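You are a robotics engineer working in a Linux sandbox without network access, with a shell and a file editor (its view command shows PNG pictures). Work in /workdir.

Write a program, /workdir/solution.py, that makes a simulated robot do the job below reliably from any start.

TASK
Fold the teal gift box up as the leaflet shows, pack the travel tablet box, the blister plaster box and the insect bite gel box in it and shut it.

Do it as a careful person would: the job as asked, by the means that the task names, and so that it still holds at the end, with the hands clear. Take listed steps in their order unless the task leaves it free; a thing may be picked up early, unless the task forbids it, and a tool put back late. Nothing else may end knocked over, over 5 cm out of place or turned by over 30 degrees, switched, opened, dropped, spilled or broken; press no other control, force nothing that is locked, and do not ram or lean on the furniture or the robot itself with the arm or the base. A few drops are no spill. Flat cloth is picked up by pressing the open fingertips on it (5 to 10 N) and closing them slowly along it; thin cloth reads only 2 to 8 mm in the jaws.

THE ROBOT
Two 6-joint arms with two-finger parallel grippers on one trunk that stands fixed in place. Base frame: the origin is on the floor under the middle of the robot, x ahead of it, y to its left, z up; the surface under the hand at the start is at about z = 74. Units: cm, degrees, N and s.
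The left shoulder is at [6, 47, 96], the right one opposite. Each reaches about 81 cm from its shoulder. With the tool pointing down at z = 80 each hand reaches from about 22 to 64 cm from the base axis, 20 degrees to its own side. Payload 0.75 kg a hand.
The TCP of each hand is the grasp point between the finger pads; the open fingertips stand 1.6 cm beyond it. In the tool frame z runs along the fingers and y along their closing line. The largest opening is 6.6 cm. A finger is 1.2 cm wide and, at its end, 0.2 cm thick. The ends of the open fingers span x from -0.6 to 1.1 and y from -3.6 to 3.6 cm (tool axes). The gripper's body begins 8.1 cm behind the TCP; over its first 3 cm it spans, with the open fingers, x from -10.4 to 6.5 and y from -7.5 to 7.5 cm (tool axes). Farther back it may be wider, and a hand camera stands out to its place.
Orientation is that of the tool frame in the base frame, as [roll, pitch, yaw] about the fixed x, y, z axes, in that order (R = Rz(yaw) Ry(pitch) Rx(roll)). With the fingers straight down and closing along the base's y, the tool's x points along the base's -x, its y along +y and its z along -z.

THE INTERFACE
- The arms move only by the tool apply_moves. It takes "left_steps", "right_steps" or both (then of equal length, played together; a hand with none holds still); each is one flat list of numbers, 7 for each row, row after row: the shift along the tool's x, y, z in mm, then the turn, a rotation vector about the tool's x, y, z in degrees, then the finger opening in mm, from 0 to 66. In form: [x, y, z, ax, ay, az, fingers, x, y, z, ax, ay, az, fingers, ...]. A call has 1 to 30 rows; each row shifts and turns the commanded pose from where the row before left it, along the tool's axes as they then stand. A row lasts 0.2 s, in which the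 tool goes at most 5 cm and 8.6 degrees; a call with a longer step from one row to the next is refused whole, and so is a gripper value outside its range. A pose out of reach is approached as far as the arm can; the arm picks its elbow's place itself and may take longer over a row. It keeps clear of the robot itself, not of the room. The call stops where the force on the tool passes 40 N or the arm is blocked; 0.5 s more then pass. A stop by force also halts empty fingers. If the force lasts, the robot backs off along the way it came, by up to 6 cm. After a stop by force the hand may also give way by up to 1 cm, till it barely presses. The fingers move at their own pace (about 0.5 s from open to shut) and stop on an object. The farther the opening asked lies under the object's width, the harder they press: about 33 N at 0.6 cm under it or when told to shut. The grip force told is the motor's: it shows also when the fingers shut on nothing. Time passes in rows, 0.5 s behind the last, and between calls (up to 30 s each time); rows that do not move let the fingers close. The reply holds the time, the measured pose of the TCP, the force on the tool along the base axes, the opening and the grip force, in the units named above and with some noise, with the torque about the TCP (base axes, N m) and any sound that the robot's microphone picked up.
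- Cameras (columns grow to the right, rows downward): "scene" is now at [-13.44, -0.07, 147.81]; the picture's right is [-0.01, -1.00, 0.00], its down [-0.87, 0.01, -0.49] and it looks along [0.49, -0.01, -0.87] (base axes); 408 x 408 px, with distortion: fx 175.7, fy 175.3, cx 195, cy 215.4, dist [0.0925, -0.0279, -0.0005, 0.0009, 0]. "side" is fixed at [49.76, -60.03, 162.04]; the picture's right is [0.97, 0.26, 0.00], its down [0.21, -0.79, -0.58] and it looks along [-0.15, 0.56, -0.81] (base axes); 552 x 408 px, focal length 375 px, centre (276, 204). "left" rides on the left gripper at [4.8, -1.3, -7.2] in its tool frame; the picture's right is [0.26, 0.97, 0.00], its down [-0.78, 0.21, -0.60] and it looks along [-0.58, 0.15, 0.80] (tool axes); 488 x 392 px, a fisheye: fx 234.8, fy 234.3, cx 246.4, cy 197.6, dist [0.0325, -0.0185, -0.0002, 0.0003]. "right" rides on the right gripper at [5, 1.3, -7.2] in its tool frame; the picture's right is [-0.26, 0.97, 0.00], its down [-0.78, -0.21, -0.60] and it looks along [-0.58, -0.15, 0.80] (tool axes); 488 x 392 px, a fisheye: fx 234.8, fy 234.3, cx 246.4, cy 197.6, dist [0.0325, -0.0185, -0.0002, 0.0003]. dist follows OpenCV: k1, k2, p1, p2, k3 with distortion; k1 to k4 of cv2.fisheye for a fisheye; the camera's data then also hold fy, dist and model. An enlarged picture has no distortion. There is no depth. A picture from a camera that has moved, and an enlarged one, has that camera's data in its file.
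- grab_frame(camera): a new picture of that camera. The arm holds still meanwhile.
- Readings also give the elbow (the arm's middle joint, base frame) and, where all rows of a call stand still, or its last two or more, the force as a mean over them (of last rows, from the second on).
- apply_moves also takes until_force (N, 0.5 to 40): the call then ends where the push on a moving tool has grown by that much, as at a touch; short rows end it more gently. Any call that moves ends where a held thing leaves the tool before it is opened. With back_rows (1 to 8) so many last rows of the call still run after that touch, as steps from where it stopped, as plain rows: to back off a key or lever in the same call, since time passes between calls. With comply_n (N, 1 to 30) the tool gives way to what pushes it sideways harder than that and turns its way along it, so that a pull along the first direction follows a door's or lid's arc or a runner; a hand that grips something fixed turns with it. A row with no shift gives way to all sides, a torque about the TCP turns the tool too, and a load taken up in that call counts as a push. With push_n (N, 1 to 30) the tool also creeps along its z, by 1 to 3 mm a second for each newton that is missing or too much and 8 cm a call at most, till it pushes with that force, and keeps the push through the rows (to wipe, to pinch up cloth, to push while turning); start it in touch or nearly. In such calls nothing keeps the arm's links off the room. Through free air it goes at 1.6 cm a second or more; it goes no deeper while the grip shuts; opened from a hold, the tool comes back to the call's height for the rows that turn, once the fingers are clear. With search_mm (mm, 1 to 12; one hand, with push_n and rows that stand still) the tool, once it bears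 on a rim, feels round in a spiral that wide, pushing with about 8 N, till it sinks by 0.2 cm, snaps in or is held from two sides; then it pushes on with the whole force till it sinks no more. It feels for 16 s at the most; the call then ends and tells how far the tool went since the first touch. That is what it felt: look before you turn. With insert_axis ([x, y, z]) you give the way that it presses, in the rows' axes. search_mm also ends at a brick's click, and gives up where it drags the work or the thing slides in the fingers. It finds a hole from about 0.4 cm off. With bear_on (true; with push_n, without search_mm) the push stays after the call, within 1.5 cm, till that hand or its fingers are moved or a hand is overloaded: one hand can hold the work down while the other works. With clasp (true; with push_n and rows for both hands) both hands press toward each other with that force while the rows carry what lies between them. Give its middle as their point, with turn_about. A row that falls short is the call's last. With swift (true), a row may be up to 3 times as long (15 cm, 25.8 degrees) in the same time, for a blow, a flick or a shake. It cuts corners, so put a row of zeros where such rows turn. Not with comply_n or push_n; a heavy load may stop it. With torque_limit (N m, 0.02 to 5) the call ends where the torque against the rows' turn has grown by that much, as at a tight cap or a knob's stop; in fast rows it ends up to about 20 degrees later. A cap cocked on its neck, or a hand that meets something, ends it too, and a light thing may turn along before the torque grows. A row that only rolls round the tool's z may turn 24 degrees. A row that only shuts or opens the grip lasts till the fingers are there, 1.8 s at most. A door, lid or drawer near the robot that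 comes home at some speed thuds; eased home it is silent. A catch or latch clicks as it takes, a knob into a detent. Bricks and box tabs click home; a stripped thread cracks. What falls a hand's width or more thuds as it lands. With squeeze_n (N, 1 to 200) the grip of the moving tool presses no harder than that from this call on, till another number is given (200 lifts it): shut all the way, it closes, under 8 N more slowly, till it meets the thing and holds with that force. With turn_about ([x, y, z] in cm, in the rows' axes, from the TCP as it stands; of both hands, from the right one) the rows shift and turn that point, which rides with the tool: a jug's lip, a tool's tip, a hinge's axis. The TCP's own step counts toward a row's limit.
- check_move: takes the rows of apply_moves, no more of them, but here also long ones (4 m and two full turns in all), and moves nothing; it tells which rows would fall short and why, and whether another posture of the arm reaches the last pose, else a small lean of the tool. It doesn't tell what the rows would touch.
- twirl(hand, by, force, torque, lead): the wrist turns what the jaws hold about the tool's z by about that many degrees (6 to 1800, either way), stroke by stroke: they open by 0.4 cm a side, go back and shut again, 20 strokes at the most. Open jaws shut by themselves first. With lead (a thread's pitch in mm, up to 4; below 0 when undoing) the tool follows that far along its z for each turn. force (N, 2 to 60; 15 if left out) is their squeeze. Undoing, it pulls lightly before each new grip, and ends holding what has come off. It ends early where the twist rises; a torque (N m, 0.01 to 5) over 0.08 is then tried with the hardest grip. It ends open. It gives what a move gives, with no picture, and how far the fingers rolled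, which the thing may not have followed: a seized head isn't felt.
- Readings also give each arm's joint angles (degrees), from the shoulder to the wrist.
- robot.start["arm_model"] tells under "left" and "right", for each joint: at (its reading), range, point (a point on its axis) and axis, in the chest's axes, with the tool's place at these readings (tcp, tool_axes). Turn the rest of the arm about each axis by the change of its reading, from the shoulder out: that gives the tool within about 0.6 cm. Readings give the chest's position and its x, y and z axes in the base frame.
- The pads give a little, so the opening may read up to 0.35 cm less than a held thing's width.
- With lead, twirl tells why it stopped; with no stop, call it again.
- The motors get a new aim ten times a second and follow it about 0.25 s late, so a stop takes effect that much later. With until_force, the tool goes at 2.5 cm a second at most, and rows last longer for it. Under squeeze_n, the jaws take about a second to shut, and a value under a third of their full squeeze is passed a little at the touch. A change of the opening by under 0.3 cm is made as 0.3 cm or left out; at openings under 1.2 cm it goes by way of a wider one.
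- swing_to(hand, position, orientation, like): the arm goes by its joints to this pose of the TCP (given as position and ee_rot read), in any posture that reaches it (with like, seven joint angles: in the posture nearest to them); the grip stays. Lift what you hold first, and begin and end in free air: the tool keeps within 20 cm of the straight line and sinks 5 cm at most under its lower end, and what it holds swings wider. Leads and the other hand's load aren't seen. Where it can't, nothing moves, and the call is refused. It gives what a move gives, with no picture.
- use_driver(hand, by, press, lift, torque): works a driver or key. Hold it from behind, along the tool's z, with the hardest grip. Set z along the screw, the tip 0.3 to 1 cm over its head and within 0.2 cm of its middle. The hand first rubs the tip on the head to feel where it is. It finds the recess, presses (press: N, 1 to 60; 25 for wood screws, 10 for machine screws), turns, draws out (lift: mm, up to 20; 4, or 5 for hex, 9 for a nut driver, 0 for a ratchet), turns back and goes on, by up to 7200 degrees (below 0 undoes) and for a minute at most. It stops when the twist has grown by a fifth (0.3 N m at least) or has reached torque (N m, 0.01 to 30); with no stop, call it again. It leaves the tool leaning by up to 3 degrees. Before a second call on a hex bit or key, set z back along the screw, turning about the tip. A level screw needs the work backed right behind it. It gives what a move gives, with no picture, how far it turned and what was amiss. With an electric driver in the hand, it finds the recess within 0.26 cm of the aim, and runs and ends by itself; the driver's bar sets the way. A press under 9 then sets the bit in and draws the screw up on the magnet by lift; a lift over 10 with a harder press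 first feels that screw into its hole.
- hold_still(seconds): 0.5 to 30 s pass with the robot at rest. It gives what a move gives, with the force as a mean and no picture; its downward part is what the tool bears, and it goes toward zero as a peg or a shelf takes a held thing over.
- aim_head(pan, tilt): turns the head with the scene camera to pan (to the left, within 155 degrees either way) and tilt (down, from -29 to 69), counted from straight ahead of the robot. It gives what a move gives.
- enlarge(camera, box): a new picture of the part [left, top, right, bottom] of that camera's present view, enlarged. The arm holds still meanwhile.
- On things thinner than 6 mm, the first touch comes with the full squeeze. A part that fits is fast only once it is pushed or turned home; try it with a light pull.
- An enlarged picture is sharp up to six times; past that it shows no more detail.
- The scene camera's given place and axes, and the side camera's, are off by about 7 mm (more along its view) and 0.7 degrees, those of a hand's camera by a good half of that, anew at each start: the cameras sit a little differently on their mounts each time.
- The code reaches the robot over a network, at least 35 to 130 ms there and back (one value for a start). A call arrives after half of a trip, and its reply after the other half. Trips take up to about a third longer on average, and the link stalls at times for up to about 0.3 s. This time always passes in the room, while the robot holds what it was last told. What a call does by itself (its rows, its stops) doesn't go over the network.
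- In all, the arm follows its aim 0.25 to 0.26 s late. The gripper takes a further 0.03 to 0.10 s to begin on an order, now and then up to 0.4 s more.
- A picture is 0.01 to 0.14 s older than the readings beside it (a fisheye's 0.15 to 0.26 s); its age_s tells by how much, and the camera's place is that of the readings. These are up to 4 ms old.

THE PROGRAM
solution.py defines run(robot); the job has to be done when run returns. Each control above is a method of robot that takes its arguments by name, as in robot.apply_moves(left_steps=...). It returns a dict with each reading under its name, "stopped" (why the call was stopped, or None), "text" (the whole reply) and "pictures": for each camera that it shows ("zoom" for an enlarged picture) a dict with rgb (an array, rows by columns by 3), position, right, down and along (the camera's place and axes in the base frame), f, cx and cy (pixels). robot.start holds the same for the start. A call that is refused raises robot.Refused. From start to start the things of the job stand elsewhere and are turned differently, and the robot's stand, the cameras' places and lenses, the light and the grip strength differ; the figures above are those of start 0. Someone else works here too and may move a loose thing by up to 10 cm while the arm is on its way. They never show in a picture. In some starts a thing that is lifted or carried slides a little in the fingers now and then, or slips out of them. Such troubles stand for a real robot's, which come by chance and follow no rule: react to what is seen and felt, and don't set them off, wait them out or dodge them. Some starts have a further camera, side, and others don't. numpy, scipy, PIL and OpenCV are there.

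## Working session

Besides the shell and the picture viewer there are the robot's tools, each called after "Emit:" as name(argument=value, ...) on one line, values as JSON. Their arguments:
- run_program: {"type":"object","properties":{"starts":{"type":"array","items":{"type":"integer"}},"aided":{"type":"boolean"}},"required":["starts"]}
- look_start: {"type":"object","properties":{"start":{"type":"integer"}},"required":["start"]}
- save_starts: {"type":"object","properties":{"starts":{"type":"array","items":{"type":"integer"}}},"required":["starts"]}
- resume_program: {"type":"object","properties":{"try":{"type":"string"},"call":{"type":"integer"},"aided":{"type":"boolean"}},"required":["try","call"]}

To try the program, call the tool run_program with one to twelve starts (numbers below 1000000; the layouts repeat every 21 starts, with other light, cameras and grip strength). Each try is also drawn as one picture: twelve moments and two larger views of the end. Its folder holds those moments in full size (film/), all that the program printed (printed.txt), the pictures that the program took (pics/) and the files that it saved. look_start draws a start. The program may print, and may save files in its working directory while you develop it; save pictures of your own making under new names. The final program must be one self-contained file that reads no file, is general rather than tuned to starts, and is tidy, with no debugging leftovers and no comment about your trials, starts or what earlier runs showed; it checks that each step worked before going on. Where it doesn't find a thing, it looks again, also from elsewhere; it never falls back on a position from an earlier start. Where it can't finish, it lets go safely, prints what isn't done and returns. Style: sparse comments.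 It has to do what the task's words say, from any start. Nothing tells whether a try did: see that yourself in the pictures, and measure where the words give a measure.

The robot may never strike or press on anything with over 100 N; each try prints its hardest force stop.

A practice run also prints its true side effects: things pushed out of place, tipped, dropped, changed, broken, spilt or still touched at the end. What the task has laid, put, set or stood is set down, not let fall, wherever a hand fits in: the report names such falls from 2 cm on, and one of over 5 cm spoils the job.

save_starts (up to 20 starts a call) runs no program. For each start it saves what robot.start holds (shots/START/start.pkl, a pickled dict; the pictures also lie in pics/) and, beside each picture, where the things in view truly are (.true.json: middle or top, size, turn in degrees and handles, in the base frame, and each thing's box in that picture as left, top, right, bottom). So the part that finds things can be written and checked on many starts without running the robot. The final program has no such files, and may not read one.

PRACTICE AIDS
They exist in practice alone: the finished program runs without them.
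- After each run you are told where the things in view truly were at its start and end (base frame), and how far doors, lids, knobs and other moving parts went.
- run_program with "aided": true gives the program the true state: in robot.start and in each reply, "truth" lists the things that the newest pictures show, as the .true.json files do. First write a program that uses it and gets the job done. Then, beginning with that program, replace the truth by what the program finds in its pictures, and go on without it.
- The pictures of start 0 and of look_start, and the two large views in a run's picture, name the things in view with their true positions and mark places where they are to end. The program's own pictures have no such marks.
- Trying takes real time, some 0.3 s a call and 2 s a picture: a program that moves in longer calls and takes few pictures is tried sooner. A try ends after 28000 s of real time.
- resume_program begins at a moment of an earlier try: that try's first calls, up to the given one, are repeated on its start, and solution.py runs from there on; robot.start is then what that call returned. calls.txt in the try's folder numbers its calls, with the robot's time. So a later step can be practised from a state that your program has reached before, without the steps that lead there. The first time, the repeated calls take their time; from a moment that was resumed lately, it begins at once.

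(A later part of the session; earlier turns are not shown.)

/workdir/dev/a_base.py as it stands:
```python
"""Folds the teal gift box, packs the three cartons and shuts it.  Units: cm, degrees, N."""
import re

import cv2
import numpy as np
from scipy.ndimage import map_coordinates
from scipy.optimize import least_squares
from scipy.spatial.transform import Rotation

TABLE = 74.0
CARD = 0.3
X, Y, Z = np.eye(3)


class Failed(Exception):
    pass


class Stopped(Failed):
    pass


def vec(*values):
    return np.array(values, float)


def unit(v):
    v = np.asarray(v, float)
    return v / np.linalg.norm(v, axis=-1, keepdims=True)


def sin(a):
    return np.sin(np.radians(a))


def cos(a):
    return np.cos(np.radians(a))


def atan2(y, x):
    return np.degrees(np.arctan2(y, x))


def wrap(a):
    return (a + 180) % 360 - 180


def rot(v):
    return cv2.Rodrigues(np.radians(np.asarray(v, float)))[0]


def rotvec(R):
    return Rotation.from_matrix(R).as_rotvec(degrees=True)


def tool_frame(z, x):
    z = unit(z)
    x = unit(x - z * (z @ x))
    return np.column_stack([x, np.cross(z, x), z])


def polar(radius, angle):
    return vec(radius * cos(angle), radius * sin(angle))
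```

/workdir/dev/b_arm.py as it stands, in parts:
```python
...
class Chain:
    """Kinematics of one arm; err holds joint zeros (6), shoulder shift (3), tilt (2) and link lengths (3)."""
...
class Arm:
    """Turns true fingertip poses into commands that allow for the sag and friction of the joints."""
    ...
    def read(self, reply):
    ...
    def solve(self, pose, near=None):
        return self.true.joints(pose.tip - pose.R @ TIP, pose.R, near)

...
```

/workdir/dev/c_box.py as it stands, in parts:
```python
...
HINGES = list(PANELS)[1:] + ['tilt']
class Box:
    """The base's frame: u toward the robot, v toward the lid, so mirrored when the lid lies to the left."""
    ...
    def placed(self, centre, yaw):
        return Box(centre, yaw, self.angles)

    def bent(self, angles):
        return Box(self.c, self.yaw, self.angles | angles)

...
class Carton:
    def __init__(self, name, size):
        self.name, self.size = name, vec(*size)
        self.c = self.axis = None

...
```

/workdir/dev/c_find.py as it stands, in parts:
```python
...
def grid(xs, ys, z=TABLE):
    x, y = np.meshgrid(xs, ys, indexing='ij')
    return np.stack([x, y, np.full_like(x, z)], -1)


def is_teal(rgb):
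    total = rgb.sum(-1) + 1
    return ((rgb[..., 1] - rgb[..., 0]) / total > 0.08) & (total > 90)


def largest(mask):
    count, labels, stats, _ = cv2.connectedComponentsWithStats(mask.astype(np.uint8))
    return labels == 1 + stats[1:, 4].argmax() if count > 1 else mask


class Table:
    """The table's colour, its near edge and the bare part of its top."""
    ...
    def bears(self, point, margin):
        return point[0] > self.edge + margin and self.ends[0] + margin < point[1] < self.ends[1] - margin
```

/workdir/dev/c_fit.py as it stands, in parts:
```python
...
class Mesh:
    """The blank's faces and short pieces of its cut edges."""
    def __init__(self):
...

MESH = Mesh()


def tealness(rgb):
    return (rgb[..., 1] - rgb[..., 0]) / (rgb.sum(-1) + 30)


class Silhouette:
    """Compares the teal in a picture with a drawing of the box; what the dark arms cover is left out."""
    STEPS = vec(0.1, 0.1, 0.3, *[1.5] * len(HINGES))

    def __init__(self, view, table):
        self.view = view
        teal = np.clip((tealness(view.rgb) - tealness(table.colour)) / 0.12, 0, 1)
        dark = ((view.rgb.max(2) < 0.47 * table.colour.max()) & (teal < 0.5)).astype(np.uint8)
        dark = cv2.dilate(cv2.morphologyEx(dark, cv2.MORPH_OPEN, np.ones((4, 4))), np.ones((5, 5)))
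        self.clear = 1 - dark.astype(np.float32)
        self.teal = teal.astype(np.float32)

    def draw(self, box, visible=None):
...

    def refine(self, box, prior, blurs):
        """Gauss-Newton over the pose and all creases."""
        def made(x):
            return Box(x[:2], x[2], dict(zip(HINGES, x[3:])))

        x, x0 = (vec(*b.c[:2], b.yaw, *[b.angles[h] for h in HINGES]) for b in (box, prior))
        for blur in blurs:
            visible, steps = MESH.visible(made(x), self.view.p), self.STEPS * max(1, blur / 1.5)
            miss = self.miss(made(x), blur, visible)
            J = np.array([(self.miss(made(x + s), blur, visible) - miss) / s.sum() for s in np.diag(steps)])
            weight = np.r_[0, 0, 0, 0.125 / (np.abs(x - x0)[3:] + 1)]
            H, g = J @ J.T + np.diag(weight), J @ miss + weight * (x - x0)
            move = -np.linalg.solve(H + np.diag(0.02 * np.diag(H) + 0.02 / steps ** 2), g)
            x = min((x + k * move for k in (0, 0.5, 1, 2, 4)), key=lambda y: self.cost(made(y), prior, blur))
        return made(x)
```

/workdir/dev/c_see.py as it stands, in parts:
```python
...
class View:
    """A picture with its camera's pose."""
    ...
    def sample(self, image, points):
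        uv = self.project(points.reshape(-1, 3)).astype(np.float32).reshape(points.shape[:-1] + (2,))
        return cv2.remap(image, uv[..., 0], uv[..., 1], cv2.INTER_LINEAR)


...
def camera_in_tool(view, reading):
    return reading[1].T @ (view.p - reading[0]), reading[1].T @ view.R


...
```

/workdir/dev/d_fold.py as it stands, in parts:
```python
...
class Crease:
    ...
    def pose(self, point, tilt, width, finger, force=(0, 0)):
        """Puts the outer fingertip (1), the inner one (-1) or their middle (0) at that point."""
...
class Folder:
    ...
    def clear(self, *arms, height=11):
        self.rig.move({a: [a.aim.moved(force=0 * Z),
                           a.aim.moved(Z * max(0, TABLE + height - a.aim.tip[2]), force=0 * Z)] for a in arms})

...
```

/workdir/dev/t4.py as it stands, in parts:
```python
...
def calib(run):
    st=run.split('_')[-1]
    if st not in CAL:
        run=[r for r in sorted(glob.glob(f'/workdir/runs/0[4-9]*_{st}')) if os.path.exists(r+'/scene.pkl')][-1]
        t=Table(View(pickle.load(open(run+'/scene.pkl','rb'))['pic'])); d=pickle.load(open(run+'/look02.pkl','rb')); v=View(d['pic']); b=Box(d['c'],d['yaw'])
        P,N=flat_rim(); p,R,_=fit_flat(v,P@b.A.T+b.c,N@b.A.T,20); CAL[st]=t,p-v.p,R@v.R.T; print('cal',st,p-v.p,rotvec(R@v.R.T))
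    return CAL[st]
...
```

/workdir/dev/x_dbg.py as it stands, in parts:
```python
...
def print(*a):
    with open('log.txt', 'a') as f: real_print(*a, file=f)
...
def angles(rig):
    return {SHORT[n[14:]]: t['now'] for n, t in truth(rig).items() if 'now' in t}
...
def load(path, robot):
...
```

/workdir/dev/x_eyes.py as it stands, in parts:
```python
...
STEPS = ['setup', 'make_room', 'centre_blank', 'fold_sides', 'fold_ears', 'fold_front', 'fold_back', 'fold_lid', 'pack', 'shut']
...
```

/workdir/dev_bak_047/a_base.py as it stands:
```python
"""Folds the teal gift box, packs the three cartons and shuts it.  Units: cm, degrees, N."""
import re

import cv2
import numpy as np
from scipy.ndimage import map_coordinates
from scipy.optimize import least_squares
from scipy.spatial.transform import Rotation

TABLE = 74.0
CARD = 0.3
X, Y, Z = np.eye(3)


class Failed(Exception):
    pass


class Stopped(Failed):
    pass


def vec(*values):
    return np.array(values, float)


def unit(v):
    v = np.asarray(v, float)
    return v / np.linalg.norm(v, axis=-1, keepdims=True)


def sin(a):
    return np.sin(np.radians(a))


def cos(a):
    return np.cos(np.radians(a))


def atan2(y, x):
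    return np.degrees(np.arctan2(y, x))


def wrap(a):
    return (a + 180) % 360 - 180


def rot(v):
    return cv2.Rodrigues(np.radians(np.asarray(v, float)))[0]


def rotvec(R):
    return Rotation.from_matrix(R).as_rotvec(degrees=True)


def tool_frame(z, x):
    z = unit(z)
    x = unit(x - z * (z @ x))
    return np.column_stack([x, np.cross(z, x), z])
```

View /workdir/v/l.png

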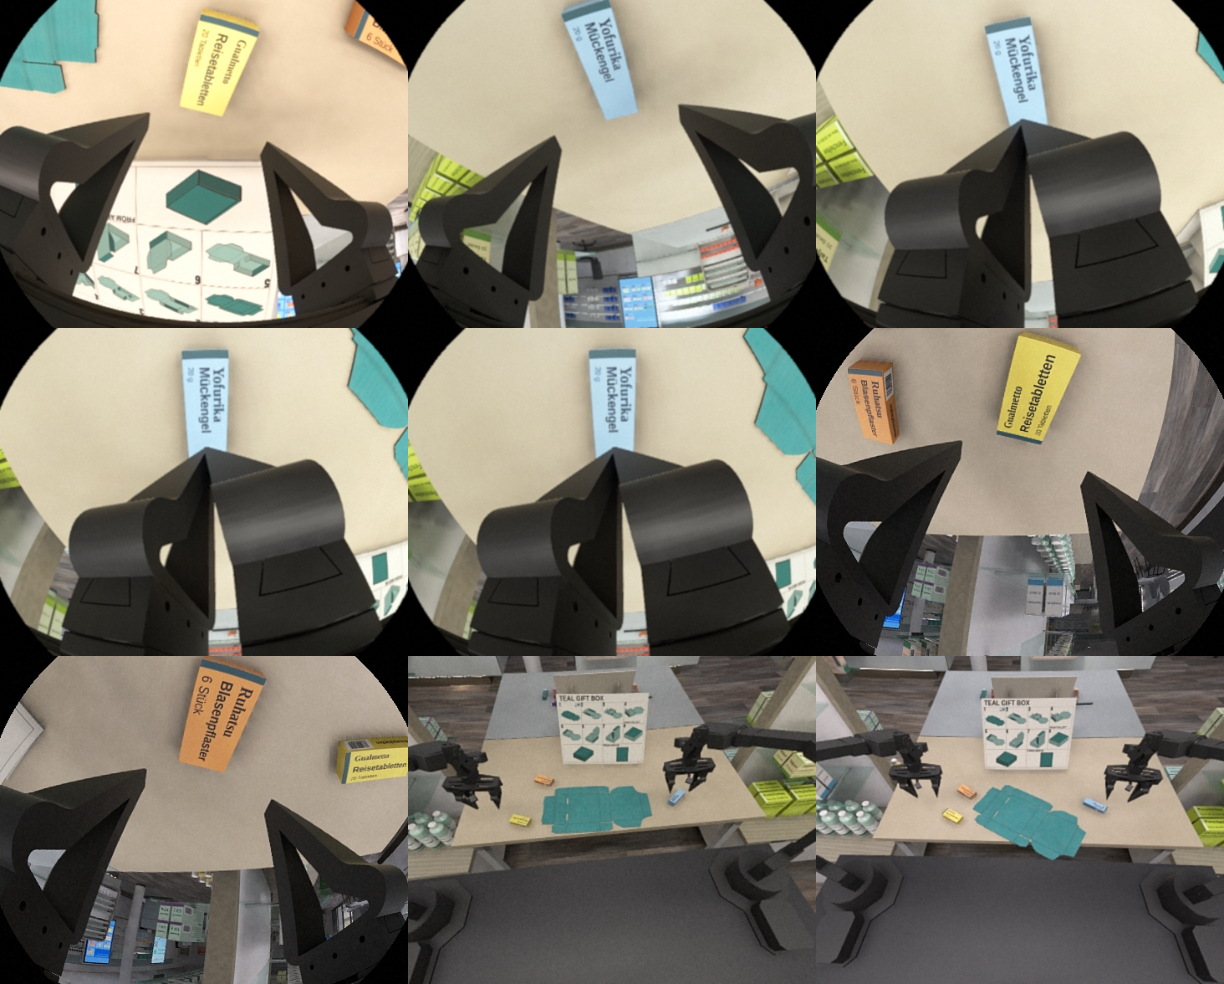

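```bash
cd /workdir && python3 - <<'EOF'
s=open('dev/c_fit.py').read()
s=s[:s.index("    def refine(")]+'''    def refine(self, box, prior, free, blurs):
        """Gauss-Newton over the pose and the free creases."""
        def made(x):
            return Box(x[:2], x[2], box.angles | dict(zip(free, x[3:])))

        x, x0 = (vec(*b.c[:2], b.yaw, *[b.angles[h] for h in free]) for b in (box, prior))
        for blur in blurs:
            steps = vec(0.1, 0.1, 0.3, *[1.5] * len(free)) * max(1, blur / 1.5)
            visible = MESH.visible(made(x), self.view.p)
            miss = self.miss(made(x), blur, visible)
            J = np.array([(self.miss(made(x + s), blur, visible) - miss) / s.sum() for s in np.diag(steps)])
            weight = np.r_[0, 0, 0, 0.125 / (np.abs(x - x0)[3:] + 1)]
            H, g = J @ J.T + np.diag(weight), J @ miss + weight * (x - x0)
            move = -np.linalg.solve(H + np.diag(0.02 * np.diag(H) + 0.02 / steps ** 2), g)
            x = min((x + k * move for k in (0, 0.5, 1, 2, 4)), key=lambda y: self.cost(made(y), prior, blur))
        return made(x)

    def fit(self, prior, free):
        """Scans the free creases from the base outward, then refines everything together."""
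        box = self.refine(prior, prior, [], (4, 3, 2))
        for _ in range(2):
            for scan in SCANS:
                if set(scan[0]) <= set(free):
                    box = min([box] + [box.bent(angles) for angles in scan], key=lambda b: self.cost(b, prior, 2))
            box = self.refine(box, prior, free, (3, 2, 2))
        return self.refine(box, prior, free, (1, 1))

    def match(self, box):
        """The share of the drawn box that is teal in the picture, and how much of it is in sight."""
        drawn = self.draw(box) > 0.9
        seen = self.clear[drawn].sum()
        return (self.teal * self.clear)[drawn].sum() / max(seen, 1), seen / max(drawn.sum(), 1)

    def search(self, box, yaws):
        """Where on the table a box of that shape covers the teal best."""
        xs, ys, near = np.arange(-15, 110, 0.5), np.arange(-95, 95, 0.5), np.arange(-38, 38, 0.5)
        points = grid(xs, ys)
        evidence = self.view.sample((2 * self.teal - 1) * self.clear, points) * (points[..., 0] < 80)
        found = []
        for yaw in yaws:
            shape = self.view.sample(self.draw(box.placed(box.c, yaw)), grid(box.c[0] + near, box.c[1] + near))
            _, score, _, (j, i) = cv2.minMaxLoc(cv2.matchTemplate(evidence, shape, cv2.TM_CCORR))
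            found.append((score, xs[i] + 38, ys[j] + 38, yaw))
        _, x, y, yaw = max(found)
        return box.placed((x, y), yaw)


def chroma(rgb, table):
    """Hue, saturation and brightness against the table's colour."""
    ratio = np.log((rgb + 8) / (table + 8))
    a, b = ratio[..., 0] - ratio[..., 1], ratio[..., 2] - ratio[..., 1]
    return atan2(b, a), np.hypot(a, b), ratio.max(-1)


def fit_carton(view, carton, around, reach, table, colour=None):
    """Sets the carton to where its outline covers its own colour and no bare table or card; tells if it is there."""
    step, top = 0.1 if reach < 30 else 0.3, TABLE + carton.size[2]
    points = grid(*(c + np.arange(-reach, reach, step) for c in around[:2]), top)
    rgb = view.sample(view.rgb, points)
    lit = (rgb.max(-1) > 0.5 * np.percentile(rgb.max(-1), 90)) & ~is_teal(rgb)
    if not lit.any():
        return False
    hue, saturation, light = chroma(rgb, np.median(rgb[lit], 0) if colour is None else colour)
    own = (np.abs(wrap(hue - carton.hue)) < 24) & (saturation > 0.2) & (saturation < 1.5) & (light > -0.55)
    own &= table.bears(np.moveaxis(points, -1, 0), -1) & (points[..., 0] < 79) & ~is_teal(rgb)
    other = ~own & (light > -0.55) & ((saturation < 0.1) | (hue < 0) | ((hue > 155) & (saturation > 0.5)))
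    size = int(0.9 / step)
    blob = largest(cv2.morphologyEx(own.astype(np.uint8), cv2.MORPH_OPEN, np.ones((2, 2))) > 0, size)
    area = carton.size[0] * carton.size[1] / step ** 2
    if not 0.25 * area < blob.sum() < 2.6 * area:
        return False
    evidence = (own & blob).astype(np.float32) - other
    (y, x), sides, turn = cv2.minAreaRect(cv2.findNonZero(blob.astype(np.uint8)))

    def place(p):
        carton.c, carton.axis = vec(p[0], p[1], TABLE), rot(Z * p[2]) @ X

    def cost(p):
        place(p)
        corners = carton.corners()[:, :2]
        feet = view.p[:2] + (corners - view.p[:2]) * (view.p[2] - top) / (view.p[2] - TABLE)
        outline = np.int32((np.vstack([corners, feet]) - points[0, 0, :2])[:, ::-1] / step * 16)
        mask = cv2.fillConvexPoly(np.zeros(own.shape, np.uint8), cv2.convexHull(outline), 1, shift=4)
        return -evidence[mask > 0].sum()

    start = vec(*(points[0, 0, :2] + step * vec(x, y)), 90 * (sides[0] > sides[1]) - turn)
    place(minimize(cost, start, method='Nelder-Mead', options=dict(
        initial_simplex=start + np.vstack([0 * Z, np.diag([0.7, 0.7, 8])]), xatol=0.03, fatol=1, maxfev=150)).x)
    return True
'''
s=s.replace("    STEPS = vec(0.1, 0.1, 0.3, *[1.5] * len(HINGES))\n","")
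s=s.replace("MESH = Mesh()\n",'''MESH = Mesh()
SCANS = ([[{('side', s): a} for a in range(0, 115, 7)] for s in (-1, 1)]
         + [[{'front': a, 'top': b * share, 'inner': b * (1 - share)} for a in range(0, 91, 15)
             for b in range(0, 181, 20) for share in (0.1, 0.45)]]
         + [[{'back': a + t, 'lid': b, 'tilt': t} for a in range(0, 91, 10) for b in range(0, 91, 10) for t in (0,)]]
         + [[{('ear', s, e): a} for a in range(-60, 121, 10)] for s in (-1, 1) for e in (-1, 1)]
         + [[{h: a} for a in range(-10, 121, 10)] for h in ('flap', ('wing', -1), ('wing', 1))])
'''.replace("{'back': a + t, 'lid': b, 'tilt': t} for a in range(0, 91, 10) for b in range(0, 91, 10) for t in (0,)","{'back': a, 'lid': b} for a in range(0, 91, 10) for b in range(0, 91, 10)"))
open('dev/c_fit.py','w').write(s)
s=open('dev/a_base.py').read().replace("import least_squares","import least_squares, minimize"); open('dev/a_base.py','w').write(s)
s=open('dev/c_find.py').read()
s=s.replace('''def largest(mask):
    count, labels, stats, _ = cv2.connectedComponentsWithStats(mask.astype(np.uint8))
''','''def largest(mask, gap=1):
    closed = cv2.morphologyEx(mask.astype(np.uint8), cv2.MORPH_CLOSE, np.ones((gap | 1, gap | 1)))
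    count, labels, stats, _ = cv2.connectedComponentsWithStats(closed)
''')
s=s.replace("return point[0] > self.edge + margin and self.ends[0] + margin < point[1] < self.ends[1] - margin","return (point[0] > self.edge + margin) & (point[1] > self.ends[0] + margin) & (point[1] < self.ends[1] - margin)")
open('dev/c_find.py','w').write(s)
s=open('dev/c_box.py').read()
s=s.replace('''    def __init__(self, name, size):
        self.name, self.size = name, vec(*size)''','''    def __init__(self, name, size, hue):
        self.name, self.size, self.hue = name, vec(*size), hue''')
open('dev/c_box.py','w').write(s)
EOF
cat > dev/t7.py <<'EOF'
__name__='x'; exec(open('/workdir/dev/t4.py').read())
K=[Carton('travel tablet box', (8.5, 4.0, 1.8),-95), Carton('blister plaster box', (9.0, 4.2, 1.7),-45), Carton('insect bite gel box', (10.0, 3.0, 2.0),128)]
def err(k,t): return f'({k.c[0]-t["centre"][0]:.1f} {k.c[1]-t["centre"][1]:.1f} {wrap(2*(atan2(k.axis[1],k.axis[0])-t["yaw"]))/2:.0f})'
def hue(v,k,t,col):
    c=np.array(t['centre']); P=grid(c[0]+np.arange(-1,1,0.2),c[1]+np.arange(-1,1,0.2),TABLE+k.size[2]); h,s,l=chroma(np.percentile(v.sample(v.rgb,P).reshape(-1,3),70,axis=0),col); return f'h{h:.0f} s{s:.2f}'
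for s in list(range(23))+[31,38]:
    st=pickle.load(open(f'/workdir/shots/{s}/start.pkl','rb')); v=View(st['pictures']['scene']); T=Table(v)
    tr={t['name']:t for t in json.load(open(f'/workdir/shots/{s}/pics/000_scene.true.json'))['things']}
    S=Silhouette(v,T); t0=time.time(); b=S.search(Box((45,0),0),range(0,360,5)); b=S.refine(b,b,[],(2,1,1)); t=tr.get('teal gift box')
    o=f'{s} {time.time()-t0:.1f}s '+(f'[{b.c[0]-t["centre"][0]:.1f} {b.c[1]-t["centre"][1]:.1f} {wrap(b.yaw-t["yaw"]):.0f}]' if t else '?')+' %.2f %.2f '%S.match(b)
    for k in K:
        ok=fit_carton(v,k,vec(50,0),80,T,T.colour); t=tr.get(k.name)
        o+=' | '+(err(k,t) if ok and t else str(ok)+str(bool(t)))+(' '+hue(v,k,t,T.colour) if t else '')
    print(o)
for f in sorted(glob.glob('/workdir/runs/05*/wrist*.pkl')):
    d=pickle.load(open(f,'rb')); T=calib(os.path.dirname(f))[0]; v=View(d['pic']); k=[k for k in K if k.name==d['name']][0]; t=d['truth'][k.name]
    cp,cR=camera_in_tool(v,d['reading']); st=Arm(d['arm'],st0:=pickle.load(open('/workdir/shots/0/start.pkl','rb'))); x=d['err']; p,R=Chain(st.shoulder,x[:14]).pose(d['q']); v.p,v.R=p+R@(cp+x[14:17]),R@rot(x[17:])@cR
    t0=time.time(); ok=fit_carton(v,k,np.array(t['centre']),12,T); print(f[14:],k.name[:6],err(k,t) if ok else None,round(time.time()-t0,2))
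EOF
python3 dev/t7.py
```

```text
0 0.3s [-1.8 0.0 0] 0.97 0.91  | (-2.9 -0.8 13) h-93 s0.22 | (-2.9 -1.2 2) h-40 s0.08 | (-1.0 0.8 -1) h129 s0.24
1 0.3s [0.4 -0.7 -0] 1.00 1.00  | (0.4 0.0 6) h-92 s0.33 | (0.5 1.2 -1) h-48 s0.23 | (0.7 -1.2 -1) h134 s0.30
2 0.3s [0.2 -0.6 1] 0.99 1.00  | (0.3 -0.4 7) h-93 s0.37 | (0.6 -0.3 10) h-44 s0.28 | (1.3 -0.9 2) h133 s0.33
3 0.3s [-0.5 0.4 1] 0.99 0.99  | (-9.8 -94.1 -79) h-97 s0.17 | FalseTrue h-47 s0.17 | (0.2 0.3 5) h131 s0.15
4 0.3s [-0.0 -0.2 2] 0.99 0.99  | (-0.1 -0.1 -2) h-90 s0.45 | (3.5 0.7 -35) h-43 s0.23 | (1.0 -0.3 2) h134 s0.34
5 0.3s [0.7 -0.1 -0] 0.98 0.99  | (0.8 -0.7 2) h-89 s0.37 | (0.4 -0.2 -7) h-47 s0.29 | (1.0 0.2 1) h137 s0.29
6 0.3s [-0.6 0.1 -0] 0.99 1.00  | (-0.4 -0.2 6) h-91 s0.33 | (-1.3 0.4 1) h-48 s0.25 | (-0.6 0.2 2) h126 s0.23
7 0.3s [-0.5 0.3 1] 0.99 1.00  | (-1.3 -0.2 1) h-94 s0.34 | (-1.5 0.8 -6) h-56 s0.18 | (0.0 1.5 6) h136 s0.28
8 0.3s [0.3 0.2 1] 0.99 0.90  | (0.3 0.4 -1) h-90 s0.41 | (-0.8 -0.0 3) h-50 s0.31 | (1.2 -0.4 2) h132 s0.36
9 0.3s [-0.0 0.1 -0] 1.00 1.00  | (-0.3 0.3 4) h-89 s0.41 | (0.4 -0.3 -5) h-41 s0.27 | (1.0 -0.4 1) h135 s0.32
10 0.3s [0.7 0.9 0] 0.99 1.00  | (0.9 0.3 4) h-90 s0.44 | (0.3 0.5 5) h-44 s0.28 | (1.1 1.3 3) h135 s0.34
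11 0.3s [1.8 -1.2 1] 1.00 1.00  | (1.6 -1.4 3) h-89 s0.42 | (1.6 -0.9 -2) h-43 s0.29 | (2.8 -1.6 2) h121 s0.15
12 0.3s [-2.2 0.1 0] 0.99 0.97  | (-3.1 -0.4 10) h-100 s0.24 | (-2.6 -0.5 1) h-45 s0.13 | (-2.2 0.5 -0) h134 s0.33
13 0.3s [-0.0 -0.5 1] 1.00 0.96  | (0.1 -0.8 -1) h-90 s0.37 | (-0.2 -0.9 -7) h-51 s0.27 | (-0.1 -0.6 1) h131 s0.29
14 0.3s [0.4 0.1 1] 0.99 1.00  | (0.2 -0.1 0) h-97 s0.34 | FalseTrue h69 s0.10 | (0.9 0.0 1) h130 s0.35
15 0.3s [-0.0 0.7 0] 1.00 1.00  | (0.4 0.9 2) h-92 s0.37 | (0.2 0.7 1) h-50 s0.28 | (0.3 0.4 3) h138 s0.31
16 0.3s [-1.7 0.6 -0] 0.99 0.99  | (-1.8 0.4 2) h-90 s0.27 | (0.4 1.5 70) h98 s0.09 | (-1.5 0.7 4) h127 s0.20
17 0.2s [-1.0 0.7 0] 0.98 0.99  | (-0.9 0.5 7) h-91 s0.31 | (-0.8 0.1 1) h-45 s0.26 | (-1.0 1.2 2) h131 s0.22
18 0.3s [0.9 0.8 -0] 1.00 0.99  | (1.3 0.8 -1) h-92 s0.40 | (0.9 0.7 1) h-49 s0.29 | (1.5 0.4 5) h133 s0.35
19 0.3s [1.4 0.9 1] 1.00 0.99  | (1.6 0.9 4) h-91 s0.37 | (0.7 1.1 4) h-48 s0.26 | (2.0 0.1 1) h133 s0.30
20 0.3s [-0.1 0.0 1] 0.99 1.00  | (-0.2 -0.2 -0) h-94 s0.37 | (-0.9 -0.3 6) h-46 s0.32 | (0.9 0.1 3) h133 s0.35
21 0.3s [0.2 -0.4 1] 1.00 0.94  | (0.9 -0.6 4) h-89 s0.36 | (0.5 -0.1 -6) h-46 s0.29 | (0.5 -1.0 0) h134 s0.33
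22 0.3s [0.1 1.2 0] 1.00 1.00  | (-0.3 1.2 3) h-92 s0.40 | (-0.8 2.3 9) h-44 s0.26 | (0.8 1.4 1) h128 s0.24
31 0.3s [0.9 -0.8 0] 1.00 1.00  | (0.7 -0.6 3) h-93 s0.36 | (0.9 -0.5 1) h-45 s0.26 | (1.2 -1.5 3) h138 s0.30
38 0.3s [0.7 -0.5 0] 1.00 0.99  | (0.9 0.2 7) h-98 s0.41 | (0.4 0.1 -0) h-45 s0.25 | (1.4 -0.8 -1) h133 s0.35
cal start2 [-0.12  0.61 -1.21] [ 0.03 -0.17 -0.23]
050_start2/wrist01.pkl travel (0.2 0.4 0) 0.03
050_start2/wrist02.pkl insect (-0.1 0.8 -1) 0.02
053_start2/wrist03.pkl travel (-0.4 -0.1 1) 0.03
053_start2/wrist04.pkl bliste (-0.3 -0.1 0) 0.02
053_start2/wrist05.pkl insect (0.1 0.2 1) 0.02
cal start0 [-0.44  0.11  1.67] [ 0.25 -0.45 -0.33]
057_start0/wrist01.pkl travel (0.0 -0.0 1) 0.02
057_start0/wrist02.pkl insect (-0.1 0.0 0) 0.02
057_start0/wrist03.pkl insect (0.0 0.0 -0) 0.02
057_start0/wrist04.pkl insect (0.0 0.1 -0) 0.02
057_start0/wrist05.pkl insect (-0.0 0.0 0) 0.02
cal start11 [-0.8   1.07 -0.32] [ 0.28  0.47 -0.24]
057_start11/wrist01.pkl travel (-0.1 -0.4 -0) 0.02
057_start11/wrist02.pkl bliste (-0.1 -0.4 -1) 0.02
057_start11/wrist03.pkl insect (0.2 -0.1 -0) 0.02
cal start4 [-0.79  1.   -0.81] [ 0.06 -0.54 -0.73]
057_start4/wrist01.pkl travel (0.3 0.3 -0) 0.02
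057_start4/wrist02.pkl bliste (0.2 0.0 3) 0.02
057_start4/wrist03.pkl bliste (0.1 -0.2 0) 0.03
057_start4/wrist04.pkl insect (0.1 0.2 0) 0.02
```

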